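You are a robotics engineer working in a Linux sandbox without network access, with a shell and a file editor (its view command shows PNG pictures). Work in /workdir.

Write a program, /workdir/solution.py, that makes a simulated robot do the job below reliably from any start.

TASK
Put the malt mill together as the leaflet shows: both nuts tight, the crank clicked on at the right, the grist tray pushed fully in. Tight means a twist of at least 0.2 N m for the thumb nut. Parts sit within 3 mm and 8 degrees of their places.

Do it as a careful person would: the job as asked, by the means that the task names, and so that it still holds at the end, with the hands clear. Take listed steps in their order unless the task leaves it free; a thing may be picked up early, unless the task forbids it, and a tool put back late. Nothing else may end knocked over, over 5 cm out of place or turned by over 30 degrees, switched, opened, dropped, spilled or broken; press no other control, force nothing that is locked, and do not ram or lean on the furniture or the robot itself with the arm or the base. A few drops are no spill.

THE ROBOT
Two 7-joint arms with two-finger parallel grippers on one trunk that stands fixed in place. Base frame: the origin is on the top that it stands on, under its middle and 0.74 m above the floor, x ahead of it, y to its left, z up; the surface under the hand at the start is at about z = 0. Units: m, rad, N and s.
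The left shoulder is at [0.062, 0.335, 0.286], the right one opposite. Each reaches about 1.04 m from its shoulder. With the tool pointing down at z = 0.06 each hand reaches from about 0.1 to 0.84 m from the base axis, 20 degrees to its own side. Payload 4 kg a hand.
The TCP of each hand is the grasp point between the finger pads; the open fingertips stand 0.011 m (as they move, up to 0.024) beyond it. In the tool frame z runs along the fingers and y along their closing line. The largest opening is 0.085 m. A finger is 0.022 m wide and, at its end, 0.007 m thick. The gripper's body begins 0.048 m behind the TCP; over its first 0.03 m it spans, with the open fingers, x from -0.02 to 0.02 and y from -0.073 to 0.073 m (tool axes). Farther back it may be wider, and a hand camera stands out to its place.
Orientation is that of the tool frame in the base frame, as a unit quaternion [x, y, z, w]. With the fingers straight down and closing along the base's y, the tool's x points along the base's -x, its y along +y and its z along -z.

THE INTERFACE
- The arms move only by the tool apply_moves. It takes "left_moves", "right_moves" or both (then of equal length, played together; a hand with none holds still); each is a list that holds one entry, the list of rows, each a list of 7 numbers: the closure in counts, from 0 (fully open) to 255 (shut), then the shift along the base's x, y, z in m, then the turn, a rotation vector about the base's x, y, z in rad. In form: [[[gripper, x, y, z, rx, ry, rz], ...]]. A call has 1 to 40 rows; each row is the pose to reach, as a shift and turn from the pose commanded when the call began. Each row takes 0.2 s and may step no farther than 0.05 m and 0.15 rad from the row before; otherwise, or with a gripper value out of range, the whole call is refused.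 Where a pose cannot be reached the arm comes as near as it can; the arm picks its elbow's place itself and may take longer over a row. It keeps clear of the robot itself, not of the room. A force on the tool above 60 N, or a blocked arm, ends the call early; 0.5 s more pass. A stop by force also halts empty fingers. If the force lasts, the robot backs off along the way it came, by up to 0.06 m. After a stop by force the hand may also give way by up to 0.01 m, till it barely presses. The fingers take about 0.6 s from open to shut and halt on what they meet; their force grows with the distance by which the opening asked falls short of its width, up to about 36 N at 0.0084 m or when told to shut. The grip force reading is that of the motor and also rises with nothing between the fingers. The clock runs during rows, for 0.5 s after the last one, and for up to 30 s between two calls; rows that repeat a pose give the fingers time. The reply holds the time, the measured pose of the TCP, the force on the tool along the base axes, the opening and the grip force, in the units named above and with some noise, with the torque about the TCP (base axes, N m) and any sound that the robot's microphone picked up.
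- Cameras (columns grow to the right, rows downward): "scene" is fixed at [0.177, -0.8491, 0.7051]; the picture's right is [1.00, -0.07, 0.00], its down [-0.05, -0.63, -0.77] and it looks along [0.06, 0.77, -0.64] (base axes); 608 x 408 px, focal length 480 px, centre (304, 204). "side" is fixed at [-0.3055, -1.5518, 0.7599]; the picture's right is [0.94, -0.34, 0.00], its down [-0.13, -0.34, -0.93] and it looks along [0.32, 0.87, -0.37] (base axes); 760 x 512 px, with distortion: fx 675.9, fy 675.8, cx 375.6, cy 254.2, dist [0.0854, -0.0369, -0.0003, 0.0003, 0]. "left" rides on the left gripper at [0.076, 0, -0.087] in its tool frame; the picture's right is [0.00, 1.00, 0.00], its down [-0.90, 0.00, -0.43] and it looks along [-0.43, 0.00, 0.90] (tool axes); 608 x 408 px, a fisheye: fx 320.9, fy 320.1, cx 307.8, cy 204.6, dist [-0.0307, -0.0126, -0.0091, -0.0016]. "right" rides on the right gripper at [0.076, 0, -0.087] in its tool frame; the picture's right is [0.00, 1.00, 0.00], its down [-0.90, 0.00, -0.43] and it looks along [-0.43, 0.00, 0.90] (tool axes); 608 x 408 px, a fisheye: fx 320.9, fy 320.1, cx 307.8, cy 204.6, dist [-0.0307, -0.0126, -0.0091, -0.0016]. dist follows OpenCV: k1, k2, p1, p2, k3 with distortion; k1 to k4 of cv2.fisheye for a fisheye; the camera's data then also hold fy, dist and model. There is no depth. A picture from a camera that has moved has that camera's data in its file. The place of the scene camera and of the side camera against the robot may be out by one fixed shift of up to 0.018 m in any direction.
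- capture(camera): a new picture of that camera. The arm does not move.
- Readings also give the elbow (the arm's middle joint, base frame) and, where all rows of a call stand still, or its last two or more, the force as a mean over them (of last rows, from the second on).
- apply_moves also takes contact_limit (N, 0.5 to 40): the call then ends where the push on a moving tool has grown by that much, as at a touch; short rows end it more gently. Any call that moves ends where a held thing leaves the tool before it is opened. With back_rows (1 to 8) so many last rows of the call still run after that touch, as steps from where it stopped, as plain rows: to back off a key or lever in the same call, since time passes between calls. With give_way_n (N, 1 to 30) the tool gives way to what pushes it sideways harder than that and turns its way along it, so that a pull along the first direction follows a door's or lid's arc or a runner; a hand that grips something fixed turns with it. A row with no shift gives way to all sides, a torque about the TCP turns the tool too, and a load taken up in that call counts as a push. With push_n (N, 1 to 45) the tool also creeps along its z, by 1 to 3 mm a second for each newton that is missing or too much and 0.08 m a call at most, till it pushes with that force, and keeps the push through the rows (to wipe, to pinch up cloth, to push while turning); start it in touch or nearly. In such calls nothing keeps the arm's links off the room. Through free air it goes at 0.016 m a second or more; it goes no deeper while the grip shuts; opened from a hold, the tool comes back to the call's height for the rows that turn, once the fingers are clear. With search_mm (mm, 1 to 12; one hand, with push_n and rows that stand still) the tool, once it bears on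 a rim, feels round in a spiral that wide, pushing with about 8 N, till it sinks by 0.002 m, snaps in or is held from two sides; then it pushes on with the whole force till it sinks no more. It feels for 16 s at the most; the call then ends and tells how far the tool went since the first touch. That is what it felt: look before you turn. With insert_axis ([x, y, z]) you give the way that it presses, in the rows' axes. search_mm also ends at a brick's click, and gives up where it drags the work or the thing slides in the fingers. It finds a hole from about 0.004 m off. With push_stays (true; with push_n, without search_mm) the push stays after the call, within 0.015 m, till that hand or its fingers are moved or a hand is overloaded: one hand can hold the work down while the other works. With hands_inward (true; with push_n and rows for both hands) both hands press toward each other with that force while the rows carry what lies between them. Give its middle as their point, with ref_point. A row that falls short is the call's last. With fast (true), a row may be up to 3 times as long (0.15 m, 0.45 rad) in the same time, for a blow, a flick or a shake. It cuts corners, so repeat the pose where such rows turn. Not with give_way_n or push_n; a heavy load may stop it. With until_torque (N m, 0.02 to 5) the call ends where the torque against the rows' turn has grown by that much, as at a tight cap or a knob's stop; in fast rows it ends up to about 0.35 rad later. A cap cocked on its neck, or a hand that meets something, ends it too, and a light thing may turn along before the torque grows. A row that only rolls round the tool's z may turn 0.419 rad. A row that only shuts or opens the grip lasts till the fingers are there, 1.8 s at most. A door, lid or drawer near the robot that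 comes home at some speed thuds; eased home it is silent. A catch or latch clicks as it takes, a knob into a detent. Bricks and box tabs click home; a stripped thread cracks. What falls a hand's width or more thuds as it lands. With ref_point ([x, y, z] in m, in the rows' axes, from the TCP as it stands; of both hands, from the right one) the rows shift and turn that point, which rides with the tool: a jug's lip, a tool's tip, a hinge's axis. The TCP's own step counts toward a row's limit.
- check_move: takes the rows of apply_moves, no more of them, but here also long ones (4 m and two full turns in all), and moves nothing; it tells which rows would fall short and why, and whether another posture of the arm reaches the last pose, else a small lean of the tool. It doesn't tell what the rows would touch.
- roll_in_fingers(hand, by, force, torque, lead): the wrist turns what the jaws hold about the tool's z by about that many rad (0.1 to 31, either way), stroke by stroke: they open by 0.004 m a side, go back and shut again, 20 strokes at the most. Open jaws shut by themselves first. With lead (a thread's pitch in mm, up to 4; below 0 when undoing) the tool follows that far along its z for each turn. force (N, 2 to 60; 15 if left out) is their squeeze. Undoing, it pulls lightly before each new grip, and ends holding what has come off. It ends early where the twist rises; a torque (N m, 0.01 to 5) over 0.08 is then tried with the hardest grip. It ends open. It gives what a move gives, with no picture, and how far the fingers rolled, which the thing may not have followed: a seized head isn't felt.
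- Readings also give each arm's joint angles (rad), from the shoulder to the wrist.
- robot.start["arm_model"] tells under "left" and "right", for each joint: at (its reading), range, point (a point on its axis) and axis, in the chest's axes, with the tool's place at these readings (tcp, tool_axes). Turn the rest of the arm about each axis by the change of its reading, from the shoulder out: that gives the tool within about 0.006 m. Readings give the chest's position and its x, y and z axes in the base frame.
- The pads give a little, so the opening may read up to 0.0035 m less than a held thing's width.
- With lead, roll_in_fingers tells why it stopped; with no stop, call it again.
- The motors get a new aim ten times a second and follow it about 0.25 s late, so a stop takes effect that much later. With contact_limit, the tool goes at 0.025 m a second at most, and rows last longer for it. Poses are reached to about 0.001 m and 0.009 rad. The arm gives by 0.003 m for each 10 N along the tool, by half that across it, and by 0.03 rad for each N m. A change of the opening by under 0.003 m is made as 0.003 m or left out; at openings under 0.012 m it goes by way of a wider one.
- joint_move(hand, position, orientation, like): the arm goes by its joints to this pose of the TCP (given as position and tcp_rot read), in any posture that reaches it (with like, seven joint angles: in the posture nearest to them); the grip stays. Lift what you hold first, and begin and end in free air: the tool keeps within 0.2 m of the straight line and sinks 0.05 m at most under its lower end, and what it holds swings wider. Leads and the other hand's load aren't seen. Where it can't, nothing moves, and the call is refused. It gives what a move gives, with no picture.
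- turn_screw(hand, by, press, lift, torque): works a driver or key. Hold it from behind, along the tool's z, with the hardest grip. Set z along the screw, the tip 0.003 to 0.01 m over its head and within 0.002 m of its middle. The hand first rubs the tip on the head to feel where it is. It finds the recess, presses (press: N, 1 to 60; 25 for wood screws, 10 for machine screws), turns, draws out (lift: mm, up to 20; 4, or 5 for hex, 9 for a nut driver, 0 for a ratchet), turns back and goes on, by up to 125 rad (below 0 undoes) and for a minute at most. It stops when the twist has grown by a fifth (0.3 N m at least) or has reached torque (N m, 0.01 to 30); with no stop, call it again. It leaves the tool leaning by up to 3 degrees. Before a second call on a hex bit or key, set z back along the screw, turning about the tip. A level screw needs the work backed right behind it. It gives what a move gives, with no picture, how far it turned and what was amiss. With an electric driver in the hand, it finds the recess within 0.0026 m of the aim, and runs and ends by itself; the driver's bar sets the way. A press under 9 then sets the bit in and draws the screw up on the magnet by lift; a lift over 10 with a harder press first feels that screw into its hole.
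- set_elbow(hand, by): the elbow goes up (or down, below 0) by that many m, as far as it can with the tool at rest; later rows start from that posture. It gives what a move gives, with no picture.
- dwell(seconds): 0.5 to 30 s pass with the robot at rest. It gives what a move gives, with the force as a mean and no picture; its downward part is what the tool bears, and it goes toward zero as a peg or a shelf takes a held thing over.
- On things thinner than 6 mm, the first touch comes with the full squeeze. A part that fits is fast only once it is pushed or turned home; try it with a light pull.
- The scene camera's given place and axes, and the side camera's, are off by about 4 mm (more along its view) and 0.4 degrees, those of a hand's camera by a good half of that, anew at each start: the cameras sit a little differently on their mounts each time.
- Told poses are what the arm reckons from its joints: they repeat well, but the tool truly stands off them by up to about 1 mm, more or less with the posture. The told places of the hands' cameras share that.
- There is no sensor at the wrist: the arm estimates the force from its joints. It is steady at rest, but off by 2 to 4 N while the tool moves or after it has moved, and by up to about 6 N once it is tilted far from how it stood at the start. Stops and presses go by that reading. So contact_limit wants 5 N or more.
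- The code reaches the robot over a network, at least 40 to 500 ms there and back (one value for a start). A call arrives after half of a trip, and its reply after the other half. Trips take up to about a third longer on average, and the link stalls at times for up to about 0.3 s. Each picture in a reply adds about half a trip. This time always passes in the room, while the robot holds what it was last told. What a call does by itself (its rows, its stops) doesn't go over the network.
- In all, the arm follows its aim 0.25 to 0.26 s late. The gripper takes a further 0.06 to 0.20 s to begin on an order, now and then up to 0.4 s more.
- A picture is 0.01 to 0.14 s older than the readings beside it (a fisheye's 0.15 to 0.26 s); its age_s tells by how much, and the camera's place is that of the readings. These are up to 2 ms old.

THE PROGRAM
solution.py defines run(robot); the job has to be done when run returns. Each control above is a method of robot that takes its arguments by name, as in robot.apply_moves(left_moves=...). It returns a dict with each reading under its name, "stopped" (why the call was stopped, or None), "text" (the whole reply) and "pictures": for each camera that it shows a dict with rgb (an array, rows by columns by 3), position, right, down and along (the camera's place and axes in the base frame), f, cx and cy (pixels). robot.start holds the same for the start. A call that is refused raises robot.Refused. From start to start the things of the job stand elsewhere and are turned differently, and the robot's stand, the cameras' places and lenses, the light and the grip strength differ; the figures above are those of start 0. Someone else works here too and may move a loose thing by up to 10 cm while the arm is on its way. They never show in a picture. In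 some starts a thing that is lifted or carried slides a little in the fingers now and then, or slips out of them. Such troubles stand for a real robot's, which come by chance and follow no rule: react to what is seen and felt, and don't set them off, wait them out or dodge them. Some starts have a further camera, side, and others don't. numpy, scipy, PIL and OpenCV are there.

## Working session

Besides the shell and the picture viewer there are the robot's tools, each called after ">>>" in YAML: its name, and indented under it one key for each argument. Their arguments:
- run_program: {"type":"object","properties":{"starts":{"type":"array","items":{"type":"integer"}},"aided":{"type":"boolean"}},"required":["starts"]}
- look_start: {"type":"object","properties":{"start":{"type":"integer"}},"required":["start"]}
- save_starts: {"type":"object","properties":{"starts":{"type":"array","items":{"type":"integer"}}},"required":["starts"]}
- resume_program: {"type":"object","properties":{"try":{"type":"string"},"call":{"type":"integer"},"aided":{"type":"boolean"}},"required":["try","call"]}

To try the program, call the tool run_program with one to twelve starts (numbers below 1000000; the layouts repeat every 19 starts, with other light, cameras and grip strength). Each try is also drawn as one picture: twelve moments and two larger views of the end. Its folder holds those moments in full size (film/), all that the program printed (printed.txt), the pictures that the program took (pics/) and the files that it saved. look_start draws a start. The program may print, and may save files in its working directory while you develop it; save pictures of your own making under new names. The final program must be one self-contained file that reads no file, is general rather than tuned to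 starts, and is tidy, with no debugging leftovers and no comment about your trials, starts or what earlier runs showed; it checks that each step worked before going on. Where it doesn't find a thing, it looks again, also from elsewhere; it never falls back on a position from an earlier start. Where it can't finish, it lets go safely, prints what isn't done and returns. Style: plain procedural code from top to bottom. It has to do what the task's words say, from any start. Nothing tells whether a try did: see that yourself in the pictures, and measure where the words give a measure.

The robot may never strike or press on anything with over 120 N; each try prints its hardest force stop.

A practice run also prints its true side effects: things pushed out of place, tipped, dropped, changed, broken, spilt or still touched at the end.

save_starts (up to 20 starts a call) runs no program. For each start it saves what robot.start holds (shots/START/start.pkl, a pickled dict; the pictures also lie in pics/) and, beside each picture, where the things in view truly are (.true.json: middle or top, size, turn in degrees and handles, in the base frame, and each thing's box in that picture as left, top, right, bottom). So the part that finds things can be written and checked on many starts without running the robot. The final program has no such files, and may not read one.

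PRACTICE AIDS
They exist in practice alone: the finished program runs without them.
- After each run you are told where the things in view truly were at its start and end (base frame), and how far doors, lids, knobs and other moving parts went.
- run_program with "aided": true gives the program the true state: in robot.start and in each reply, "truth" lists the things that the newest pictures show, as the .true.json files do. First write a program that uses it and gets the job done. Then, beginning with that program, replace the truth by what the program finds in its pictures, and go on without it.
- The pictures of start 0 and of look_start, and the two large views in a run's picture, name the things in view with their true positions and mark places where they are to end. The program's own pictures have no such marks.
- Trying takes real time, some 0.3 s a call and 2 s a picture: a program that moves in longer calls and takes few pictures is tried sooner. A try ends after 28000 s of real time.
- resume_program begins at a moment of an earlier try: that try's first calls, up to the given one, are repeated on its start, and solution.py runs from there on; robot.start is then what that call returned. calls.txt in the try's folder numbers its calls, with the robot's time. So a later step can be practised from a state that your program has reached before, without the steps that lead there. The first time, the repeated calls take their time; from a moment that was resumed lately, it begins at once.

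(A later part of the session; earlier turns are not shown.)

>>> run_program:
  starts: [120,121,122,123,124,125,126,127,128,129,130,131]

```text
start 120: the program ran to its end; ended at 790 s after 348 calls; force stops 0; side effects: none; picture: runs/027_start120/film.png
truly, at the start (base frame, m): fluted roller middle [0.446, -0.241, 0.023], turned 180.0 degrees; crush plate middle [0.265, -0.11, 0.032], turned -90.0 degrees; bearing cap middle [0.391, -0.129, 0.006], turned -102.0 degrees; bearing cap middle [0.147, 0.088, 0.006], turned 159.0 degrees; hopper middle [0.41, 0.218, 0.042], turned -73.0 degrees; finger guard middle [0.408, 0.375, 0.014], turned -80.0 degrees; grist tray middle [0.359, -0.335, 0.02], turned -15.0 degrees; thumb nut middle [0.311, 0.152, 0.007], turned -134.0 degrees; thumb nut middle [0.302, 0.07, 0.007], turned 68.0 degrees; crank middle [0.241, -0.231, 0.011], turned 1.0 degrees; leaflet middle [0.626, -0.03, 0.133], turned -93.0 degrees; drilled pipe middle [0.392, -0.444, 0.017], turned -90.0 degrees; drilled pipe middle [0.392, -0.494, 0.017], turned -90.0 degrees; stop end middle [0.27, -0.445, 0.019], turned -90.0 degrees; drilled pipe middle [0.392, -0.544, 0.017], turned -90.0 degrees
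truly, at the end (base frame, m): fluted roller middle [0.397, 0.01, 0.092], turned 180.0 degrees; crush plate middle [0.418, 0.02, 0.096], turned 90.0 degrees; bearing cap middle [0.397, -0.02, 0.104], turned -90.0 degrees; bearing cap middle [0.397, 0.06, 0.104], turned -90.0 degrees; hopper middle [0.417, 0.02, 0.152], turned 90.0 degrees; finger guard middle [0.417, 0.02, 0.188], turned -90.0 degrees; grist tray middle [0.385, 0.018, 0.024], turned -90.0 degrees; thumb nut middle [0.376, -0.02, 0.117], turned -176.0 degrees; thumb nut middle [0.376, 0.06, 0.117], turned 27.0 degrees; crank middle [0.395, -0.067, 0.062], turned 180.0 degrees; stop end middle [0.27, -0.545, 0.019], turned -90.0 degrees; stop end middle [0.27, -0.495, 0.019], turned -90.0 degrees; drilled pipe middle [0.392, -0.544, 0.017], turned -90.0 degrees; stop end middle [0.27, -0.445, 0.019], turned -90.0 degrees; drilled pipe middle [0.392, -0.494, 0.017], turned -90.0 degrees; drilled pipe middle [0.392, -0.444, 0.017], turned -90.0 degrees
The mill is put together.

start 121: the program ran to its end; ended at 634 s after 304 calls; force stops 0; side effects: none; picture: runs/027_start121/film.png
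truly, at the start (base frame, m): fluted roller middle [0.396, -0.241, 0.023], turned 180.0 degrees; crush plate middle [0.215, -0.11, 0.032], turned -90.0 degrees; bearing cap middle [0.161, 0.303, 0.006], turned -96.0 degrees; bearing cap middle [0.271, 0.142, 0.006], turned -167.0 degrees; hopper middle [0.491, 0.362, 0.042], turned -39.0 degrees; finger guard middle [0.159, 0.027, 0.014], turned -111.0 degrees; grist tray middle [0.174, -0.34, 0.02], turned -175.0 degrees; thumb nut middle [0.415, 0.131, 0.007], turned 142.0 degrees; thumb nut middle [0.339, 0.145, 0.007], turned -142.0 degrees; crank middle [0.313, -0.105, 0.011], turned 36.0 degrees; leaflet middle [0.578, 0.016, 0.133], turned -89.0 degrees
truly, at the end (base frame, m): fluted roller middle [0.347, 0.009, 0.092], turned -180.0 degrees; crush plate middle [0.368, 0.019, 0.096], turned -90.0 degrees; bearing cap middle [0.347, -0.02, 0.104], turned -90.0 degrees; bearing cap middle [0.347, 0.06, 0.104], turned -90.0 degrees; hopper middle [0.491, 0.362, 0.042], turned -39.0 degrees; finger guard middle [0.159, 0.027, 0.014], turned -111.0 degrees; grist tray middle [0.174, -0.34, 0.02], turned -175.0 degrees; thumb nut middle [0.326, 0.06, 0.117], turned 1.0 degrees; thumb nut middle [0.28, 0.21, 0.013], turned -91.0 degrees; crank middle [0.313, -0.105, 0.011], turned 36.0 degrees
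nut 2: it slipped out of the fingers
nut 2: the right hand has no clear way
nut 2: the right hand has no clear way
nut 2: the right hand has no clear way
nut 2: the right hand has no clear way
nut 2: the right hand has no clear way
nut 2: the right hand has no clear way
nut 2: the right hand has no clear way
Not done (the nut 2 could not be put on): nut 2, hopper, guard, crank, tray
the right hand has no clear way

start 122: the program ran to its end; ended at 848 s after 379 calls; force stops 0; side effects: none; picture: runs/027_start122/film.png
truly, at the start (base frame, m): fluted roller middle [0.346, -0.241, 0.023], turned 180.0 degrees; crush plate middle [0.165, -0.11, 0.032], turned -90.0 degrees; bearing cap middle [0.131, 0.016, 0.006], turned 71.0 degrees; bearing cap middle [0.263, -0.11, 0.006], turned 95.0 degrees; hopper middle [0.285, 0.32, 0.042], turned -179.0 degrees; finger guard middle [0.315, 0.213, 0.014], turned 175.0 degrees; grist tray middle [0.281, -0.366, 0.02], turned -92.0 degrees; thumb nut middle [0.191, 0.164, 0.007], turned 42.0 degrees; thumb nut middle [0.16, 0.078, 0.007], turned -142.0 degrees; crank middle [0.245, -0.218, 0.011], turned -21.0 degrees; leaflet middle [0.514, 0.001, 0.133], turned -91.0 degrees; drilled pipe middle [0.292, -0.444, 0.017], turned -90.0 degrees; drilled pipe middle [0.292, -0.494, 0.017], turned -90.0 degrees; drilled pipe middle [0.292, -0.544, 0.017], turned -90.0 degrees; stop end middle [0.17, -0.445, 0.019], turned -90.0 degrees
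truly, at the end (base frame, m): fluted roller middle [0.297, 0.01, 0.092], turned 180.0 degrees; crush plate middle [0.318, 0.02, 0.096], turned 90.0 degrees; bearing cap middle [0.297, 0.06, 0.104], turned 90.0 degrees; bearing cap middle [0.297, -0.02, 0.104], turned 90.0 degrees; hopper middle [0.318, 0.02, 0.152], turned -90.0 degrees; finger guard middle [0.318, 0.02, 0.188], turned -90.0 degrees; grist tray middle [0.287, 0.2, 0.02], turned -90.0 degrees; thumb nut middle [0.276, -0.02, 0.117], turned -2.0 degrees; thumb nut middle [0.276, 0.06, 0.117], turned 70.0 degrees; crank middle [0.298, -0.067, 0.062], turned 0.0 degrees; drilled pipe middle [0.292, -0.544, 0.017], turned -90.0 degrees; stop end middle [0.17, -0.545, 0.019], turned -90.0 degrees; drilled pipe middle [0.292, -0.494, 0.017], turned -90.0 degrees; stop end middle [0.17, -0.495, 0.019], turned -90.0 degrees; four-way tee middle [0.331, -0.72, 0.022], turned -90.0 degrees; drilled pipe middle [0.292, -0.444, 0.017], turned -90.0 degrees
cap 2: it slipped out of the fingers
tray: it slipped out of the fingers
Not done (it found no way there; nothing moved): tray

start 123: the program ran to its end; ended at 1445 s after 595 calls; force stops 0; side effects: none; picture: runs/027_start123/film.png
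truly, at the start (base frame, m): fluted roller middle [0.446, -0.291, 0.023], turned 180.0 degrees; crush plate middle [0.265, -0.16, 0.032], turned -90.0 degrees; bearing cap middle [0.235, -0.083, 0.006], turned 97.0 degrees; bearing cap middle [0.27, 0.027, 0.006], turned 140.0 degrees; hopper middle [0.535, 0.266, 0.042], turned 122.0 degrees; finger guard middle [0.302, 0.311, 0.014], turned -65.0 degrees; grist tray middle [0.179, -0.356, 0.02], turned 148.0 degrees; thumb nut middle [0.271, 0.14, 0.007], turned 53.0 degrees; thumb nut middle [0.364, 0.093, 0.007], turned 84.0 degrees; crank middle [0.339, -0.22, 0.011], turned -12.0 degrees; leaflet middle [0.608, -0.089, 0.133], turned -86.0 degrees; drilled pipe middle [0.392, -0.494, 0.017], turned -90.0 degrees; drilled pipe middle [0.392, -0.544, 0.017], turned -90.0 degrees
truly, at the end (base frame, m): fluted roller middle [0.397, -0.04, 0.092], turned 180.0 degrees; crush plate middle [0.418, -0.031, 0.096], turned 90.0 degrees; bearing cap middle [0.397, 0.01, 0.104], turned 90.0 degrees; bearing cap middle [0.397, -0.07, 0.104], turned 90.0 degrees; hopper middle [0.419, -0.03, 0.152], turned -90.0 degrees; finger guard middle [0.418, -0.03, 0.188], turned -90.0 degrees; grist tray middle [0.385, -0.03, 0.024], turned -90.0 degrees; thumb nut middle [0.376, -0.07, 0.117], turned -133.0 degrees; thumb nut middle [0.376, 0.01, 0.117], turned 39.0 degrees; crank middle [0.398, -0.117, 0.062], turned 0.0 degrees; stop end middle [0.27, -0.595, 0.019], turned -90.0 degrees; stop end middle [0.27, -0.545, 0.019], turned -90.0 degrees; stop end middle [0.27, -0.495, 0.019], turned -90.0 degrees; drilled pipe middle [0.392, -0.594, 0.017], turned -90.0 degrees; drilled pipe middle [0.392, -0.544, 0.017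], turned -90.0 degrees; drilled pipe middle [0.392, -0.494, 0.017], turned -90.0 degrees
cap 2: it slipped out of the fingers
crank: it slipped out of the fingers
crank: it slipped out of the fingers
crank: the fingers did not close on it as they should
tray: it slipped out of the fingers
The mill is put together.

start 124: the program ran to its end; ended at 2838 s after 1055 calls; force stops 0; side effects: none; picture: runs/027_start124/film.png
truly, at the start (base frame, m): fluted roller middle [0.396, -0.341, 0.023], turned 180.0 degrees; crush plate middle [0.215, -0.21, 0.032], turned -90.0 degrees; bearing cap middle [0.234, 0.322, 0.006], turned -8.0 degrees; bearing cap middle [0.284, -0.031, 0.006], turned 163.0 degrees; hopper middle [0.362, 0.167, 0.042], turned -106.0 degrees; finger guard middle [0.187, 0.09, 0.014], turned -93.0 degrees; grist tray middle [0.525, -0.379, 0.02], turned 172.0 degrees; thumb nut middle [0.403, 0.023, 0.007], turned 149.0 degrees; thumb nut middle [0.207, -0.079, 0.007], turned -155.0 degrees; crank middle [0.286, -0.314, 0.011], turned -39.0 degrees; leaflet middle [0.563, -0.045, 0.133], turned -95.0 degrees
truly, at the end (base frame, m): fluted roller middle [0.347, -0.092, 0.092], turned 180.0 degrees; crush plate middle [0.215, -0.211, 0.032], turned -90.0 degrees; bearing cap middle [0.234, 0.322, 0.006], turned -8.0 degrees; bearing cap middle [0.284, -0.031, 0.006], turned 163.0 degrees; hopper middle [0.362, 0.167, 0.042], turned -106.0 degrees; finger guard middle [0.187, 0.09, 0.014], turned -93.0 degrees; grist tray middle [0.525, -0.379, 0.02], turned 172.0 degrees; thumb nut middle [0.403, 0.023, 0.007], turned 149.0 degrees; thumb nut middle [0.207, -0.079, 0.007], turned -155.0 degrees; crank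 middle [0.286, -0.314, 0.011], turned -39.0 degrees; leaflet middle [0.563, -0.045, 0.133], turned -95.0 degrees
plate: it slipped out of the fingers
plate: it was not found
plate: it was not found
plate: it was not found
plate: it was not found
plate: it was not found
time is up

start 125: the program ran to its end; ended at 816 s after 367 calls; force stops 0; side effects: none; picture: runs/027_start125/film.png
truly, at the start (base frame, m): fluted roller middle [0.446, -0.291, 0.023], turned 180.0 degrees; crush plate middle [0.265, -0.16, 0.032], turned -90.0 degrees; bearing cap middle [0.266, -0.073, 0.006], turned 22.0 degrees; bearing cap middle [0.269, 0.329, 0.006], turned 95.0 degrees; hopper middle [0.544, 0.323, 0.042], turned -121.0 degrees; finger guard middle [0.298, 0.159, 0.014], turned -79.0 degrees; grist tray middle [0.328, -0.327, 0.02], turned 90.0 degrees; thumb nut middle [0.145, 0.135, 0.007], turned -45.0 degrees; thumb nut middle [0.144, -0.012, 0.007], turned 174.0 degrees; crank middle [0.355, -0.144, 0.011], turned 20.0 degrees; leaflet middle [0.613, -0.055, 0.133], turned -91.0 degrees; drilled pipe middle [0.392, -0.494, 0.017], turned -90.0 degrees; stop end middle [0.27, -0.495, 0.019], turned -90.0 degrees; drilled pipe middle [0.392, -0.544, 0.017], turned -90.0 degrees; stop end middle [0.27, -0.545, 0.019], turned -90.0 degrees
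truly, at the end (base frame, m): fluted roller middle [0.397, -0.04, 0.092], turned -180.0 degrees; crush plate middle [0.418, -0.03, 0.096], turned 90.0 degrees; bearing cap middle [0.397, 0.01, 0.104], turned 91.0 degrees; bearing cap middle [0.397, -0.07, 0.104], turned -90.0 degrees; hopper middle [0.418, -0.029, 0.152], turned 90.0 degrees; finger guard middle [0.417, -0.03, 0.188], turned -90.0 degrees; grist tray middle [0.385, -0.029, 0.024], turned -90.0 degrees; thumb nut middle [0.376, 0.01, 0.117], turned -91.0 degrees; thumb nut middle [0.376, -0.07, 0.117], turned -84.0 degrees; crank middle [0.396, -0.117, 0.062], turned 180.0 degrees; stop end middle [0.27, -0.595, 0.019], turned -90.0 degrees; stop end middle [0.27, -0.545, 0.019], turned -90.0 degrees; stop end middle [0.27, -0.495, 0.019], turned -90.0 degrees; drilled pipe middle [0.392, -0.594, 0.017], turned -90.0 degrees; drilled pipe middle [0.392, -0.544, 0.017], turned -90.0 degrees; drilled pipe middle [0.392, -0.494, 0.017], turned -90.0 degrees
The mill is put together.

start 126: the program ran to its end; ended at 1041 s after 464 calls; force stops 0; side effects: none; picture: runs/027_start126/film.png
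truly, at the start (base frame, m): fluted roller middle [0.396, -0.241, 0.023], turned 180.0 degrees; crush plate middle [0.215, -0.11, 0.032], turned -90.0 degrees; bearing cap middle [0.084, 0.175, 0.006], turned -137.0 degrees; bearing cap middle [0.241, 0.038, 0.006], turned -96.0 degrees; hopper middle [0.443, 0.32, 0.042], turned 137.0 degrees; finger guard middle [0.284, 0.382, 0.014], turned -176.0 degrees; grist tray middle [0.301, -0.335, 0.02], turned 85.0 degrees; thumb nut middle [0.263, 0.225, 0.007], turned 105.0 degrees; thumb nut middle [0.394, 0.167, 0.007], turned -13.0 degrees; crank middle [0.224, -0.226, 0.011], turned -16.0 degrees; leaflet middle [0.557, -0.045, 0.133], turned -89.0 degrees
truly, at the end (base frame, m): fluted roller middle [0.347, 0.01, 0.092], turned -180.0 degrees; crush plate middle [0.368, 0.02, 0.096], turned 90.0 degrees; bearing cap middle [0.347, -0.02, 0.104], turned 90.0 degrees; bearing cap middle [0.347, 0.06, 0.104], turned -90.0 degrees; hopper middle [0.368, 0.02, 0.152], turned 90.0 degrees; finger guard middle [0.368, 0.02, 0.188], turned 90.0 degrees; grist tray middle [0.335, 0.021, 0.024], turned -90.0 degrees; thumb nut middle [0.326, -0.02, 0.117], turned 62.0 degrees; thumb nut middle [0.326, 0.06, 0.117], turned -156.0 degrees; crank middle [0.346, -0.067, 0.062], turned 180.0 degrees; stop end middle [0.22, -0.545, 0.019], turned -90.0 degrees; drilled pipe middle [0.342, -0.544, 0.017], turned -90.0 degrees; stop end middle [0.22, -0.495, 0.019], turned -90.0 degrees; drilled pipe middle [0.342, -0.494, 0.017], turned -90.0 degrees; stop end middle [0.22, -0.445, 0.019], turned -90.0 degrees; four-way tee middle [0.382, -0.72, 0.022], turned -90.0 degrees
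cap 1: it slipped out of the fingers
tray: it slipped out of the fingers
The mill is put together.

start 127: the program ran to its end; ended at 2050 s after 608 calls; force stops 0; side effects: none; picture: runs/027_start127/film.png
truly, at the start (base frame, m): fluted roller middle [0.446, -0.291, 0.023], turned 180.0 degrees; crush plate middle [0.265, -0.16, 0.032], turned -90.0 degrees; bearing cap middle [0.293, 0.076, 0.006], turned 155.0 degrees; bearing cap middle [0.143, -0.015, 0.006], turned -150.0 degrees; hopper middle [0.433, 0.32, 0.042], turned 111.0 degrees; finger guard middle [0.165, 0.217, 0.014], turned 165.0 degrees; grist tray middle [0.321, -0.404, 0.02], turned -175.0 degrees; thumb nut middle [0.325, 0.166, 0.007], turned -10.0 degrees; thumb nut middle [0.43, 0.098, 0.007], turned 105.0 degrees; crank middle [0.233, -0.274, 0.011], turned 31.0 degrees; drilled pipe middle [0.392, -0.494, 0.017], turned -90.0 degrees; leaflet middle [0.622, 0.036, 0.133], turned -88.0 degrees; drilled pipe middle [0.392, -0.544, 0.017], turned -90.0 degrees; stop end middle [0.27, -0.495, 0.019], turned -90.0 degrees; drilled pipe middle [0.392, -0.594, 0.017], turned -90.0 degrees
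truly, at the end (base frame, m): fluted roller middle [0.397, -0.041, 0.092], turned 180.0 degrees; crush plate middle [0.418, -0.03, 0.096], turned 90.0 degrees; bearing cap middle [0.397, 0.01, 0.104], turned -92.0 degrees; bearing cap middle [0.397, -0.07, 0.104], turned 90.0 degrees; hopper middle [0.433, 0.32, 0.042], turned 111.0 degrees; finger guard middle [0.165, 0.217, 0.014], turned 165.0 degrees; grist tray middle [0.321, -0.404, 0.02], turned -175.0 degrees; thumb nut middle [0.325, 0.166, 0.007], turned -10.0 degrees; thumb nut middle [0.376, 0.01, 0.117], turned -100.0 degrees; crank middle [0.233, -0.274, 0.011], turned 31.0 degrees; stop end middle [0.27, -0.595, 0.019], turned -90.0 degrees; stop end middle [0.27, -0.545, 0.019], turned -90.0 degrees; stop end middle [0.27, -0.495, 0.019], turned -90.0 degrees; drilled pipe middle [0.392, -0.594, 0.017], turned -90.0 degrees; drilled pipe middle [0.392, -0.544, 0.017], turned -90.0 degrees; drilled pipe middle [0.392, -0.494, 0.017], turned -90.0 degrees
nut 1: it slipped out of the fingers
nut 1: it does not come tight
nut 1: it does not come tight
nut 1: it does not come tight
nut 1: it does not come tight
nut 1: it does not come tight
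nut 1: it does not come tight
nut 1: it does not come tight
nut 1: it does not come tight
Not done (the nut 1 could not be put on): nut 1, nut 2, hopper, guard, crank, tray

start 128: the program ran to its end; ended at 792 s after 356 calls; force stops 0; side effects: none; picture: runs/027_start128/film.png
truly, at the start (base frame, m): fluted roller middle [0.446, -0.191, 0.023], turned 180.0 degrees; crush plate middle [0.265, -0.06, 0.032], turned -90.0 degrees; bearing cap middle [0.275, 0.093, 0.006], turned 23.0 degrees; bearing cap middle [0.443, -0.067, 0.006], turned -149.0 degrees; hopper middle [0.544, 0.43, 0.042], turned 8.0 degrees; finger guard middle [0.118, 0.158, 0.014], turned -162.0 degrees; grist tray middle [0.247, -0.301, 0.02], turned 147.0 degrees; thumb nut middle [0.321, 0.282, 0.007], turned 83.0 degrees; thumb nut middle [0.347, 0.209, 0.007], turned -58.0 degrees; crank middle [0.324, -0.162, 0.011], turned 17.0 degrees; leaflet middle [0.626, 0.052, 0.133], turned -92.0 degrees; drilled pipe middle [0.392, -0.394, 0.017], turned -90.0 degrees
truly, at the end (base frame, m): fluted roller middle [0.397, 0.06, 0.092], turned -180.0 degrees; crush plate middle [0.418, 0.07, 0.096], turned -90.0 degrees; bearing cap middle [0.397, 0.03, 0.104], turned 89.0 degrees; bearing cap middle [0.397, 0.11, 0.104], turned 90.0 degrees; hopper middle [0.418, 0.07, 0.152], turned 90.0 degrees; finger guard middle [0.418, 0.07, 0.188], turned 90.0 degrees; grist tray middle [0.385, 0.071, 0.024], turned -90.0 degrees; thumb nut middle [0.376, 0.03, 0.117], turned -50.0 degrees; thumb nut middle [0.376, 0.11, 0.117], turned -106.0 degrees; crank middle [0.397, -0.017, 0.062], turned 180.0 degrees; stop end middle [0.27, -0.495, 0.019], turned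 -90.0 degrees; stop end middle [0.27, -0.445, 0.019], turned -90.0 degrees; drilled pipe middle [0.392, -0.494, 0.017], turned -90.0 degrees; four-way tee middle [0.432, -0.67, 0.022], turned -90.0 degrees; stop end middle [0.27, -0.395, 0.019], turned -90.0 degrees; drilled pipe middle [0.392, -0.444, 0.017], turned -90.0 degrees
The mill is put together.

start 129: the program ran to its end; ended at 2698 s after 1097 calls; force stops 0; side effects: none; picture: runs/027_start129/film.png
truly, at the start (base frame, m): fluted roller middle [0.446, -0.191, 0.023], turned 180.0 degrees; crush plate middle [0.265, -0.06, 0.032], turned -90.0 degrees; bearing cap middle [0.288, 0.092, 0.006], turned 1.0 degrees; bearing cap middle [0.346, 0.184, 0.006], turned 110.0 degrees; hopper middle [0.489, 0.426, 0.042], turned 31.0 degrees; finger guard middle [0.313, 0.342, 0.014], turned 20.0 degrees; grist tray middle [0.267, -0.223, 0.02], turned -132.0 degrees; thumb nut middle [0.173, 0.253, 0.007], turned 86.0 degrees; thumb nut middle [0.123, 0.141, 0.007], turned 27.0 degrees; crank middle [0.36, -0.111, 0.011], turned 4.0 degrees; leaflet middle [0.587, 0.105, 0.133], turned -94.0 degrees; drilled pipe middle [0.392, -0.394, 0.017], turned -90.0 degrees
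truly, at the end (base frame, m): fluted roller middle [0.397, 0.059, 0.092], turned 180.0 degrees; crush plate middle [0.265, -0.06, 0.032], turned -90.0 degrees; bearing cap middle [0.288, 0.092, 0.006], turned 1.0 degrees; bearing cap middle [0.346, 0.184, 0.006], turned 110.0 degrees; hopper middle [0.489, 0.426, 0.042], turned 31.0 degrees; finger guard middle [0.313, 0.342, 0.014], turned 20.0 degrees; grist tray middle [0.267, -0.223, 0.02], turned -132.0 degrees; thumb nut middle [0.173, 0.253, 0.007], turned 86.0 degrees; thumb nut middle [0.123, 0.141, 0.007], turned 27.0 degrees; crank middle [0.36, -0.111, 0.011], turned 4.0 degrees; stop end middle [0.27, -0.495, 0.019], turned -90.0 degrees; stop end middle [0.27, -0.445, 0.019], turned -90.0 degrees; drilled pipe middle [0.392, -0.494, 0.017], turned -90.0 degrees; four-way tee middle [0.431, -0.67, 0.022], turned -90.0 degrees; stop end middle [0.27, -0.395, 0.019], turned -90.0 degrees; drilled pipe middle [0.392, -0.444, 0.017], turned -90.0 degrees
plate: it was not found
plate: it was not found
plate: it was not found
plate: it was not found
plate: it was not found
time is up

start 130: the program ran to its end; ended at 842 s after 399 calls; force stops 0; side effects: none; picture: runs/027_start130/film.png
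truly, at the start (base frame, m): fluted roller middle [0.446, -0.291, 0.023], turned 180.0 degrees; crush plate middle [0.265, -0.16, 0.032], turned -90.0 degrees; bearing cap middle [0.484, 0.178, 0.006], turned 84.0 degrees; bearing cap middle [0.231, -0.085, 0.006], turned 4.0 degrees; hopper middle [0.339, 0.288, 0.042], turned -4.0 degrees; finger guard middle [0.203, 0.104, 0.014], turned -7.0 degrees; grist tray middle [0.203, -0.382, 0.02], turned -85.0 degrees; thumb nut middle [0.277, 0.022, 0.007], turned -57.0 degrees; thumb nut middle [0.302, -0.037, 0.007], turned 0.0 degrees; crank middle [0.297, -0.273, 0.011], turned 5.0 degrees; leaflet middle [0.591, -0.118, 0.133], turned -87.0 degrees; drilled pipe middle [0.392, -0.494, 0.017], turned -90.0 degrees; drilled pipe middle [0.392, -0.544, 0.017], turned -90.0 degrees; stop end middle [0.27, -0.495, 0.019], turned -90.0 degrees
truly, at the end (base frame, m): fluted roller middle [0.397, -0.04, 0.092], turned 180.0 degrees; crush plate middle [0.418, -0.031, 0.096], turned 90.0 degrees; bearing cap middle [0.397, -0.07, 0.104], turned 90.0 degrees; bearing cap middle [0.397, 0.01, 0.104], turned 90.0 degrees; hopper middle [0.419, -0.03, 0.152], turned -90.0 degrees; finger guard middle [0.418, -0.03, 0.188], turned 90.0 degrees; grist tray middle [0.385, -0.031, 0.024], turned -90.0 degrees; thumb nut middle [0.376, 0.01, 0.117], turned -101.0 degrees; thumb nut middle [0.376, -0.07, 0.117], turned 1.0 degrees; crank middle [0.397, -0.117, 0.062], turned 178.0 degrees; stop end middle [0.27, -0.595, 0.019], turned -90.0 degrees; stop end middle [0.27, -0.545, 0.019], turned -90.0 degrees; stop end middle [0.27, -0.495, 0.019], turned -90.0 degrees; drilled pipe middle [0.392, -0.594, 0.017], turned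 -90.0 degrees; drilled pipe middle [0.392, -0.544, 0.017], turned -90.0 degrees; drilled pipe middle [0.392, -0.494, 0.017], turned -90.0 degrees
hopper: the fingers did not close on it as they should
The mill is put together.

start 131: the program ran to its end; ended at 967 s after 442 calls; force stops 0; side effects: none; picture: runs/027_start131/film.png
truly, at the start (base frame, m): fluted roller middle [0.446, -0.291, 0.023], turned 180.0 degrees; crush plate middle [0.265, -0.16, 0.032], turned -90.0 degrees; bearing cap middle [0.258, 0.04, 0.006], turned -18.0 degrees; bearing cap middle [0.412, -0.168, 0.006], turned -8.0 degrees; hopper middle [0.515, 0.263, 0.042], turned 129.0 degrees; finger guard middle [0.178, 0.164, 0.014], turned 160.0 degrees; grist tray middle [0.273, -0.396, 0.02], turned 127.0 degrees; thumb nut middle [0.224, -0.025, 0.007], turned -38.0 degrees; thumb nut middle [0.357, 0.074, 0.007], turned 9.0 degrees; crank middle [0.182, -0.23, 0.011], turned 34.0 degrees; leaflet middle [0.612, -0.043, 0.133], turned -90.0 degrees; drilled pipe middle [0.392, -0.494, 0.017], turned -90.0 degrees; stop end middle [0.27, -0.495, 0.019], turned -90.0 degrees
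truly, at the end (base frame, m): fluted roller middle [0.397, -0.04, 0.092], turned 180.0 degrees; crush plate middle [0.418, -0.03, 0.096], turned 90.0 degrees; bearing cap middle [0.396, -0.07, 0.104], turned 90.0 degrees; bearing cap middle [0.397, 0.01, 0.104], turned -90.0 degrees; hopper middle [0.419, -0.03, 0.152], turned -90.0 degrees; finger guard middle [0.418, -0.03, 0.188], turned 90.0 degrees; grist tray middle [0.385, -0.029, 0.024], turned -90.0 degrees; thumb nut middle [0.376, -0.07, 0.117], turned -85.0 degrees; thumb nut middle [0.376, 0.01, 0.117], turned -29.0 degrees; crank middle [0.397, -0.117, 0.062], turned 0.0 degrees; stop end middle [0.27, -0.595, 0.019], turned -90.0 degrees; stop end middle [0.27, -0.545, 0.019], turned -90.0 degrees; stop end middle [0.27, -0.495, 0.019], turned -90.0 degrees; drilled pipe middle [0.392, -0.594, 0.017], turned -90.0 degrees; drilled pipe middle [0.392, -0.544, 0.017], turned -90.0 degrees; drilled pipe middle [0.392, -0.494, 0.017], turned -90.0 degrees
nut 1: the fingers did not close on it as they should
nut 1: it slipped out of the fingers
The mill is put together.
```

```bash
cd /workdir; grep -n -A60 "persist t.* lower_in nut 2" runs/027_start121/log.txt | cut -c1-220 | head -60; echo; tail -30 runs/027_start122/log.txt | cut -c1-240
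```

```text
91:persist t438.5 lower_in nut 2
92-  take t438.5 nut 2
93-  choose nut 2 of 8 cpu 1.4 checks 2 ('right', 'lean', 0, 0, 'to', '(325.8,-21.9,116.0)', 0)
94-  pick t438.5 nut 2 right cost 0.0 w25
95-    fit nut 2 v[30] b0.65 d(-1.1,1.7,0.0) r(0.0,0.0,0.0) at(337.7,145.1,0.0)
96-    apply t450.3 r p(338.0,144.7,26.4) F[0.9, 0.1, 0.5] w42.9 q[ 0.8  0.9 -0.4  1.4  0.4  0.9 -0.1] {} 
97-    width 0.0251 grip 28.5
98-  bring t453.6 right
99-    apply t456.0 r p(338.4,129.4,120.9) F[0.9, 1.6, -0.9] w0.0 q[ 0.8  0.8 -0.4  1.4  0.3  1.  -0.3] {} stopped in row 4 (right hand): the held thing left the tool; the commanded pose is now the measured one
100-PRINT nut 2: it slipped out of the fingers
101-  free_hand t456.0
102-  find_again t458.8 nut 2
103-    suspects [31, 32, 33, 34, 35, 36] ['(351,113,7)', '(412,-234,13)', '(374,-222,12)', '(347,18,90)']
104-    closely [37, 38, 39] (351,113,7) 0.34 ('(349,112,12)', 87) cpu 4
105-    closely [40, 41, 42] (412,-234,13) 0.22 ('(398,-222,22)', 75) cpu 4
106-    closely [43, 44, 45] (374,-222,12) 0.15 ('(393,-225,12)', 100) cpu 3
107-    closely [46, 47, 48] (347,18,90) 0.19 ('(325,60,118)', 2) cpu 11
108-    truth []
109-  take t580.7 nut 2
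110-  choose nut 2 of 8 cpu 0.2 checks 0 None
111-  choose nut 2 of 128 cpu 1.8 checks 2 ('right', 'lean', 59, 56, 'to', '(273.0,210.0,12.5)', 90)
112-  pick t580.7 nut 2 right cost 1.4 w25
113-    fit nut 2 v[49] b0.37 d(-0.6,3.0,0.0) r(0.0,0.0,-3.4) at(341.9,116.5,11.7)
114-    apply t605.1 r p(333.0,119.4,24.1) F[1.2, -0.2, 0.9] w31.5 q[ 1.7  1.1  0.2  1.5  0.9  1.1 -2.6] {} 
115-    width 0.0255 grip 28.8
116-  set_down t607.8 right
117-  bring t607.8 right
118-    fit nut 2 v[50] b0.36 d(-0.1,0.0,-0.5) r(0.0,-0.9,-0.1) at(272.5,209.5,42.6)
119-    fit frame v[50] b0.58 d(-1.2,1.6,-0.7) r(0.0,0.0,0.1) at(345.7,19.7,-0.7)
120-    apply t616.2 r p(263.2,211.3,23.7) F[1.3, 0.3, 0.8] w25.1 q[ 1.8  1.1  0.2  1.5  1.1  1.  -2.5] {} touch
121-  release t616.2 right
122-PRINT nut 2: the right hand has no clear way
123-  free_hand t619.2
124-PRINT nut 2: the right hand has no clear way
125-  free_hand t622.7
126-PRINT nut 2: the right hand has no clear way
127-  free_hand t625.1
128-PRINT nut 2: the right hand has no clear way
129-  free_hand t627.2
130-PRINT nut 2: the right hand has no clear way
131-  free_hand t629.5
132-PRINT nut 2: the right hand has no clear way
133-  free_hand t631.4
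134-PRINT nut 2: the right hand has no clear way
135-EXC Stuck('the nut 2 could not be put on') 
136-PRINT Not done (the nut 2 could not be put on): nut 2, hopper, guard, crank, tray
137-  free_hand t633.5
138-PRINT the right hand has no clear way
139-END t 634.4 real 647 None

         like=[-SIDE[hand] * bearing, 0.1, 0.0, 1.55, 0.0, 1.5, twist])
         ^^^^^^^^^^^^^^^^^^^^^^^^^^^^^^^^^^^^^^^^^^^^^^^^^^^^^^^^^^^^^^
  File "<string>", line 22, in call
  File "/workdir/src/b_mot.py", line 7, in call
    reply = getattr(state["robot"], control)(**arguments)
           ~~~~~~~~~~~~^^
Refused: it found no way there; nothing moved

EXC Refused('it found no way there; nothing moved') ^^^^^^^^^^^^^^^^^^^^^^^^^^^^
         orientation=Rotation.from_matrix(T[:3, :3]).as_quat().tolist(),
         ^^^^^^^^^^^^^^^^^^^^^^^^^^^^^^^^^^^^^^^^^^^^^^^^^^^^^^^^^^^^^^^
         like=[-SIDE[hand] * bearing, 0.1, 0.0, 1.55, 0.0, 1.5, twist])
         ^^^^^^^^^^^^^^^^^^^^^^^^^^^^^^^^^^^^^^^^^^^^^^^^^^^^^^^^^^^^^^
  File "<string>", line 22, in call
  File "/workdir/src/b_mot.py", line 7, in call
    reply = getattr(state["robot"], control)(**arguments)
           ~~~~~~~~~~~~^^
Refused: it found no way there; nothing moved

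PRINT Not done (it found no way there; nothing moved): tray
  free_hand t847.6
END t 847.6 real 818 None
```

```bash
cd /workdir; head -60 runs/027_start124/log.txt | cut -c1-220; echo ......; head -40 runs/027_start129/log.txt | cut -c1-260
```

```text
  calibrate t74.3 right
     0.55 (346.3,-80.1,0.0) (1.5,-0.7,0.7)
  calibrate t104.9 left
     0.57 (347.0,-81.1,0.0) (1.0,-1.1,0.4)
  parts {'trunk': '(0.0,0.0)', 'frame': '(347.0,-81.1)', 'wall': '(345.2,-81.7)', 'pipework': '(345.2,-81.7)', 'leaflet': '(467.9,-36.5)', 'hopper': '(361.9,165.7)', 'tray': '(523.0,-391.4)', 'guard': '(186.2,88.6)', 'ro
persist t104.9 lower_in roller
  take t104.9 roller
  choose roller of 1 cpu 1.6 checks 2 ('right', 'lean', 0, 0, 'to', '(347.0,-81.1,91.5)', 0)
  pick t133.3 roller right cost 0.0 w34
    fit roller v[12] b0.44 d(0.7,-0.1,0.0) r(0.0,0.0,0.2) at(394.9,-330.1,22.5)
    apply t146.5 r p(395.4,-330.3,36.6) F[-1.3, -0.2, 0.9] w54.5 q[-0.2  0.6 -0.3  2.2  0.5  0.4  1.1] {} 
    width 0.034 grip 41.0
  bring t150.2 right
    fit roller v[13] b0.53 d(0.1,-0.6,-0.1) r(0.5,0.3,-0.2) at(346.3,-81.2,130.9)
    fit frame v[13] b0.57 d(-0.4,0.9,0.0) r(0.0,0.0,-0.2) at(346.6,-80.2,0.0)
    apply t161.6 r p(346.9,-81.0,106.7) F[0.4, -1.7, -2.0] w33.6 q[ 0.4  0.5 -0.5  2.   0.4  0.7  0.5] {} touch
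  release t161.6 right
  check_seat t165.4 right roller
    fit roller v[14] b0.55 d(-0.2,0.4,0.4) r(-0.0,0.0,-0.4) at(346.8,-80.7,91.9)
    fit frame v[14] b0.56 d(-0.5,0.9,-0.1) r(0.0,0.0,-0.2) at(346.5,-80.3,-0.1)
persist t166.8 lower_in plate
  take t166.8 plate
  choose plate of 2 cpu 2.6 checks 2 ('left', 'lean', 0, 0, 'to', '(368.0,-81.1,68.0)', 0)
  pick t175.3 plate left cost 0.0 w40
    fit plate v[15] b0.59 d(0.8,-1.3,0.0) r(0.0,0.0,0.6) at(215.4,-211.1,4.0)
    apply t195.9 l p(215.3,-211.0,69.2) F[-0.4, -0.2, 2.4] w58.4 q[ 1.1  0.9 -0.3  1.4  0.3  0.9 -1.5] {} 
    apply t199.4 l p(215.4,-211.1,99.3) F[0.2, 1.0, 0.4] w24.4 q[ 1.1  0.8 -0.3  1.3  0.3  1.  -1.5] {} stopped in row 5 (left hand): the held thing left the tool; the commanded pose is now the measured one
    width 0.0244 grip 2.6
  bring t199.4 left
PRINT plate: it slipped out of the fingers
  free_hand t208.2
  find_again t211.4 plate
    suspects [16, 17, 18, 19, 20, 21] ['(213,-211,28)', '(396,-326,3)', '(347,-81,90)', '(371,-338,28)']
    closely [22, 23, 24] (213,-211,28) 0.13 ('(206,-212,28)', 28) cpu 7
    closely [25, 26, 27] (396,-326,3) 0.09 ('(381,-329,40)', 108) cpu 6
    closely [28, 29, 30] (347,-81,90) 0.02 ('(286,-143,234)', 61) cpu 22
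    closely [31, 32, 33] (371,-338,28) 0.08 ('(374,-330,41)', 5) cpu 6
    suspects [34, 35, 36, 37, 38, 39] ['(314,-522,28)', '(652,531,36)', '(363,-523,28)', '(347,-81,90)']
    closely [40, 41, 42] (314,-522,28) 0.19 ('(305,-493,3)', 90) cpu 5
    closely [43, 44, 45] (652,531,36) 0 False cpu 5
    closely [46, 47, 48] (363,-523,28) 0 False cpu 5
    closely [49, 50, 51] (347,-81,90) 0.1 ('(358,-8,28)', 180) cpu 21
    suspects [52, 53, 54, 55, 56, 57] ['(319,-523,28)', '(698,571,36)', '(360,-521,28)', '(347,-81,90)']
    closely [58, 59, 60] (319,-523,28) 0 False cpu 5
    closely [61, 62, 63] (698,571,36) 0 False cpu 5
    closely [64, 65, 66] (360,-521,28) 0 False cpu 5
    closely [67, 68, 69] (347,-81,90) 0.11 ('(307,-133,244)', 45) cpu 23
    truth []
PRINT plate: it was not found
  free_hand t722.7
  find_again t753.7 plate
    suspects [70, 71, 72, 73, 74, 75] ['(213,-212,28)', '(396,-326,3)', '(347,-81,90)', '(371,-330,28)']
    closely [76, 77, 78] (213,-212,28) 0.16 ('(207,-212,26)', 25) cpu 6
    closely [79, 80, 81] (396,-326,3) 0.09 ('(397,-321,13)', 105) cpu 6
    closely [82, 83, 84] (347,-81,90) 0.02 ('(288,-129,242)', 45) cpu 22
    closely [85, 86, 87] (371,-330,28) 0.07 ('(397,-332,21)', 93) cpu 6
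    suspects [88, 89, 90, 91, 92, 93] ['(691,574,36)', '(372,-519,28)', '(646,526,36)', '(347,-81,90)']
    closely [94, 95, 96] (691,574,36) 0 False cpu 5
    closely [97, 98, 99] (372,-519,28) 0 False cpu 5
    closely [100, 101, 102] (646,526,36) 0 False cpu 5
......
  calibrate t66.4 right
     0.57 (396.4,69.7,0.0) (-0.0,-0.7,1.1)
  calibrate t95.8 left
     0.55 (397.3,69.7,0.0) (-0.9,1.5,2.4)
  parts {'trunk': '(0.0,0.0)', 'frame': '(397.3,69.7)', 'wall': '(396.8,67.2)', 'pipework': '(396.8,67.2)', 'leaflet': '(492.8,113.1)', 'hopper': '(488.3,425.1)', 'tray': '(275.3,-231.1)', 'guard': '(312.7,340.7)', 'roller': '(445.1,-179.9)', 'cradle': '(445.1
persist t95.8 lower_in roller
  take t95.8 roller
  choose roller of 1 cpu 0.9 checks 2 ('left', 'lean', 0, 0, 'to', '(397.3,69.7,91.5)', 0)
  pick t95.8 roller left cost 0.0 w34
    fit roller v[12] b0.47 d(1.1,-0.9,0.0) r(0.0,0.0,2.6) at(446.2,-180.8,22.5)
    apply t123.4 l p(446.4,-180.4,36.7) F[0.7, -1.5, -0.7] w54.4 q[ 1.   1.1  0.3  1.  -0.3  1.1 -2.4] {} 
    width 0.0335 grip 37.9
  bring t126.8 left
    fit roller v[13] b0.53 d(0.2,0.5,-0.3) r(-0.5,0.0,0.0) at(397.5,69.8,131.4)
    fit frame v[13] b0.51 d(0.3,-0.3,-0.2) r(0.0,0.0,0.0) at(397.6,69.4,-0.2)
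    apply t136.9 l p(397.4,69.2,105.8) F[-0.9, 1.3, -1.7] w33.5 q[ 0.8  0.5  0.3  1.9 -0.2  0.8 -2. ] {} touch
  release t136.9 left
  check_seat t140.0 left roller
    fit roller v[14] b0.55 d(0.5,-0.3,0.9) r(0.3,0.2,-0.2) at(397.8,69.4,92.4)
    fit frame v[14] b0.53 d(0.1,-0.3,-0.3) r(0.0,0.0,-0.0) at(397.4,69.4,-0.3)
persist t141.2 lower_in plate
  find_again t141.2 plate
    suspects [15, 16, 17, 18, 19, 20] ['(395,79,28)', '(397,70,90)', '(365,-416,28)', '(444,-185,3)']
    closely [21, 22, 23] (395,79,28) 0.04 ('(369,56,44)', 75) cpu 6
    closely [24, 25, 26] (397,70,90) 0.0 ('(462,80,28)', 0) cpu 22
    closely [27, 28, 29] (365,-416,28) 0 False cpu 5
    closely [30, 31, 32] (444,-185,3) 0.08 ('(442,-171,8)', 95) cpu 5
    suspects [33, 34, 35, 36, 37, 38] ['(386,-373,28)', '(489,587,36)', '(446,-176,3)', '(397,70,90)']
    closely [39, 40, 41] (386,-373,28) 0.17 ('(410,-343,3)', 90) cpu 5
    closely [42, 43, 44] (489,587,36) 0 False cpu 5
    closely [45, 46, 47] (446,-176,3) 0.12 ('(425,-183,29)', 19) cpu 5
    closely [48, 49, 50] (397,70,90) 0.15 ('(460,135,228)', 44) cpu 22
    suspects [51, 52, 53, 54, 55, 56] ['(391,-374,28)', '(349,-374,28)', '(446,-176,3)', '(397,70,90)']
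    closely [57, 58, 59] (391,-374,28) 0 False cpu 5
    closely [60, 61, 62] (349,-374,28) 0 False cpu 5
    closely [63, 64, 65] (446,-176,3) 0.13 ('(474,-186,29)', 7) cpu 5
    closely [66, 67, 68] (397,70,90) 0.16 ('(479,-11,204)', 133) cpu 23
    truth []
PRINT plate: it was not found
  free_hand t597.0
```

```bash
cd /workdir; grep -A70 "persist t.* lower_in nut 1" runs/027_start127/log.txt | cut -c1-260
```

```text
persist t322.9 lower_in nut 1
  take t322.9 nut 1
  choose nut 1 of 16 cpu 1.6 checks 2 ('right', 'lean', 0, 0, 'to', '(375.4,9.5,116.0)', 0)
  pick t322.9 nut 1 right cost 0.0 w25
    fit nut 1 v[24] b0.60 d(0.5,1.0,0.0) r(0.0,0.0,0.0) at(429.9,99.4,0.0)
    apply t338.3 r p(429.8,98.2,26.4) F[-0.5, -0.1, -0.2] w43.3 q[ 1.   0.9  0.2  1.4 -0.2  0.9 -1.4] {} 
    width 0.0252 grip 38.8
  bring t342.2 right
    apply t345.4 r p(411.7,66.7,165.6) F[0.2, 0.5, -0.6] w0.0 q[ 0.9  0.6  0.   1.4 -0.   1.1 -0.7] {'heard': 'thud'} stopped in row 9 (right hand): the held thing left the tool; the commanded pose is now the measured one
PRINT nut 1: it slipped out of the fingers
  free_hand t345.4
  find_again t348.7 nut 1
    suspects [25, 26, 27, 28, 29, 30] ['(415,121,7)', '(430,-12,12)', '(425,-279,12)', '(396,-30,90)']
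    closely [31, 32, 33] (415,121,7) 0.55 ('(415,120,4)', 1) cpu 3
    truth []
  take t408.6 nut 1
  choose nut 1 of 16 cpu 0.6 checks 2 ('left', 'lean', 1, 0, 'to', '(375.4,9.5,116.0)', 0)
  pick t408.6 nut 1 left cost 0.0 w25
    fit nut 1 v[34] b0.64 d(-0.1,-0.1,0.0) r(0.0,0.0,0.0) at(415.2,120.3,-3.4)
    apply t423.1 l p(415.3,120.1,25.4) F[-0.5, 1.7, 1.7] w42.8 q[ 0.6  0.7  0.2  2.  -0.2  0.5 -2.2] {} 
    width 0.0256 grip 38.7
  bring t426.5 left
    fit nut 1 v[35] b0.54 d(-0.3,-0.5,0.0) r(0.3,-1.6,0.0) at(374.1,9.7,140.3)
    fit frame v[35] b0.58 d(-0.2,-0.4,-0.4) r(0.0,0.0,-0.1) at(396.3,-30.8,-0.4)
    apply t437.5 l p(375.7,8.7,135.9) F[-2.1, -0.8, 2.1] w25.6 q[ 0.9  0.5  0.1  1.7 -0.   0.9 -2.3] {} touch
  release t437.5 left
  check_seat t441.1 left nut 1
    fit nut 1 v[36] b0.56 d(-0.3,2.1,-1.9) r(0.1,-0.2,-0.0) at(375.1,11.7,114.1)
    fit frame v[36] b0.56 d(-0.1,-0.1,-0.1) r(0.0,0.0,0.0) at(396.3,-30.6,-0.1)
persist t443.1 tighten nut 1
    fit nut 1 v[37] b0.38 d(1.6,-3.0,0.0) r(0.0,0.0,0.0) at(377.1,6.6,116.0)
    apply t455.3 l p(377.1,6.8,142.8) F[0.2, -0.1, 1.6] w35.3 q[ 0.5  0.6 -0.4  1.7  0.3  0.9 -0.2] {} 
    roll_ t566.9 l p(378.2,10.6,137.9) F[0.7, 0.1, -0.2] w38.9 q[ 0.6  0.6 -0.3  1.7  0.2  0.9  1.6] {'fingers rolled': 3.997, 'strokes': 2} 
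    roll_ t581.6 l p(374.6,8.2,138.9) F[-0.6, -0.5, -1.1] w38.9 q[ 0.6  0.6 -0.3  1.7  0.2  0.9  1.8] {'fingers rolled': 3.997, 'strokes': 2} 
    roll_ t596.7 l p(377.6,9.9,139.1) F[0.8, 1.4, -0.4] w38.0 q[ 0.5  0.6 -0.4  1.7  0.3  0.9  1.7] {'fingers rolled': 3.997, 'strokes': 2} 
    roll_ t611.6 l p(375.4,8.9,139.8) F[-1.2, 0.0, -0.7] w38.4 q[ 0.5  0.6 -0.4  1.7  0.3  0.9  1.8] {'fingers rolled': 3.997, 'strokes': 2} 
    roll_ t626.8 l p(376.1,8.4,140.4) F[0.9, 0.6, -0.2] w38.4 q[ 0.6  0.6 -0.3  1.7  0.3  0.9  1.8] {'fingers rolled': 3.997, 'strokes': 2} 
PRINT nut 1: it does not come tight
  free_hand t631.4
    fit nut 1 v[38] b0.31 d(0.2,-0.1,0.0) r(0.0,0.0,0.0) at(375.6,9.4,116.0)
    apply t647.4 l p(375.7,9.1,143.1) F[-0.5, 1.7, 2.2] w35.3 q[ 1.4  0.7  1.   1.8 -0.6  1.1  0.6] {} 
    roll_ t756.4 l p(376.0,10.9,139.3) F[-1.1, 0.8, -1.2] w38.9 q[ 0.6  0.5 -0.3  1.8  0.2  0.8  1.6] {'fingers rolled': 3.997, 'strokes': 2} 
    roll_ t771.2 l p(372.9,9.4,140.9) F[-0.3, -1.4, -1.4] w38.4 q[ 0.5  0.5 -0.4  1.8  0.3  0.8  1.8] {'fingers rolled': 3.997, 'strokes': 2} 
    roll_ t786.2 l p(376.4,11.2,146.7) F[-1.3, -0.8, -1.3] w30.0 q[ 0.5  0.5 -0.4  1.8  0.3  0.8  1.8] {'fingers rolled': 3.997, 'strokes': 2} 
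    roll_ t806.3 l p(374.5,12.5,151.5) F[-0.6, 0.2, -1.0] w0.0 q[ 1.6  0.8  1.3  1.8 -0.8  1.1 -0.8] {'fingers rolled': 0.384, 'strokes': 1} the grip shut on nothing
    roll_ t811.7 l p(374.5,12.4,151.5) F[0.0, 0.7, 0.1] w0.0 q[ 1.6  1.1  1.7  1.8 -1.1  1.5 -1.9] {'fingers rolled': 0.0, 'strokes': 0} the jaws are shut, and hold nothing
PRINT nut 1: it does not come tight
  free_hand t813.5
    fit nut 1 v[39] b0.29 d(0.6,-0.1,0.0) r(0.0,0.0,0.0) at(376.1,9.5,116.0)
    apply t843.8 l p(376.0,9.5,142.2) F[-0.4, 1.9, -0.3] w35.3 q[ 0.4  0.6 -0.6  1.7  0.4  0.9 -0.3] {} 
    roll_ t955.4 l p(376.2,9.8,137.5) F[-0.2, 2.6, -1.1] w38.9 q[ 0.6  0.5 -0.3  1.8  0.2  0.9  1.6] {'fingers rolled': 3.997, 'strokes': 2} 
    roll_ t970.3 l p(374.8,9.7,137.6) F[-0.4, 0.0, -1.0] w38.0 q[ 0.6  0.5 -0.4  1.8  0.3  0.9  1.8] {'fingers rolled': 3.997, 'strokes': 2} 
    roll_ t985.6 l p(375.3,9.5,137.8) F[0.5, -0.8, -1.5] w38.9 q[ 0.5  0.6 -0.4  1.8  0.3  0.9  1.8] {'fingers rolled': 3.997, 'strokes': 2} 
    roll_ t1000.6 l p(375.2,9.1,137.5) F[-0.8, 0.2, -1.7] w38.0 q[ 0.5  0.6 -0.4  1.8  0.3  0.9  1.8] {'fingers rolled': 3.997, 'strokes': 2} 
    roll_ t1015.5 l p(375.3,9.8,137.4) F[-0.3, -1.0, -0.2] w38.4 q[ 0.5  0.6 -0.4  1.8  0.3  0.9  1.8] {'fingers rolled': 3.997, 'strokes': 2} 
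PRINT nut 1: it does not come tight
  free_hand t1020.0
    fit nut 1 v[40] b0.38 d(1.4,-2.8,0.0) r(0.0,0.0,0.0) at(376.8,6.8,116.0)
    apply t1049.3 l p(377.1,7.4,142.5) F[0.3, 1.6, -0.2] w34.9 q[ 0.4  0.6 -0.6  1.7  0.4  0.9 -0.3] {} 
    roll_ t1165.8 l p(378.4,10.7,137.2) F[-1.6, 0.5, 0.2] w38.4 q[ 0.6  0.5 -0.3  1.7  0.2  0.9  1.6] {'fingers rolled': 3.997, 'strokes': 2} 
    roll_ t1180.6 l p(374.4,9.8,137.7) F[-0.7, 0.1, -1.3] w38.9 q[ 0.5  0.5 -0.4  1.8  0.2  0.9  1.8] {'fingers rolled': 3.997, 'strokes': 2} 
    roll_ t1195.8 l p(375.8,9.7,138.1) F[-1.7, 1.3, 0.5] w38.0 q[ 0.5  0.6 -0.5  1.8  0.3  0.9  1.7] {'fingers rolled': 3.997, 'strokes': 2} 
    roll_ t1210.9 l p(375.9,10.2,137.7) F[-1.7, 1.2, -1.0] w38.9 q[ 0.4  0.6 -0.5  1.8  0.3  0.9  1.8] {'fingers rolled': 3.997, 'strokes': 2} 
    roll_ t1225.9 l p(375.9,9.5,137.7) F[-2.1, 1.3, -0.7] w38.4 q[ 0.4  0.6 -0.5  1.8  0.3  0.9  1.8] {'fingers rolled': 3.997, 'strokes': 2} 
PRINT nut 1: it does not come tight
  free_hand t1230.2
    fit nut 1 v[41] b0.29 d(-0.1,-0.1,0.0) r(0.0,0.0,0.0) at(375.3,9.4,116.0)
    apply t1259.7 l p(375.7,9.6,143.1) F[-1.9, 2.3, 0.0] w34.9 q[ 0.4  0.6 -0.6  1.7  0.4  0.9 -0.3] {} 
    roll_ t1370.2 l p(375.2,10.0,138.3) F[-0.5, 0.3, -0.6] w38.9 q[ 0.6  0.5 -0.3  1.8  0.2  0.8  1.6] {'fingers rolled': 3.997, 'strokes': 2} 
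    roll_ t1385.0 l p(375.1,9.8,139.3) F[0.5, 0.2, -0.5] w38.9 q[ 0.6  0.5 -0.4  1.8  0.3  0.8  1.8] {'fingers rolled': 3.997, 'strokes': 2} 
    roll_ t1400.2 l p(375.3,9.6,140.2) F[0.2, 0.7, 1.1] w38.4 q[ 0.5  0.5 -0.4  1.8  0.3  0.8  1.8] {'fingers rolled': 3.997, 'strokes': 2} 
```

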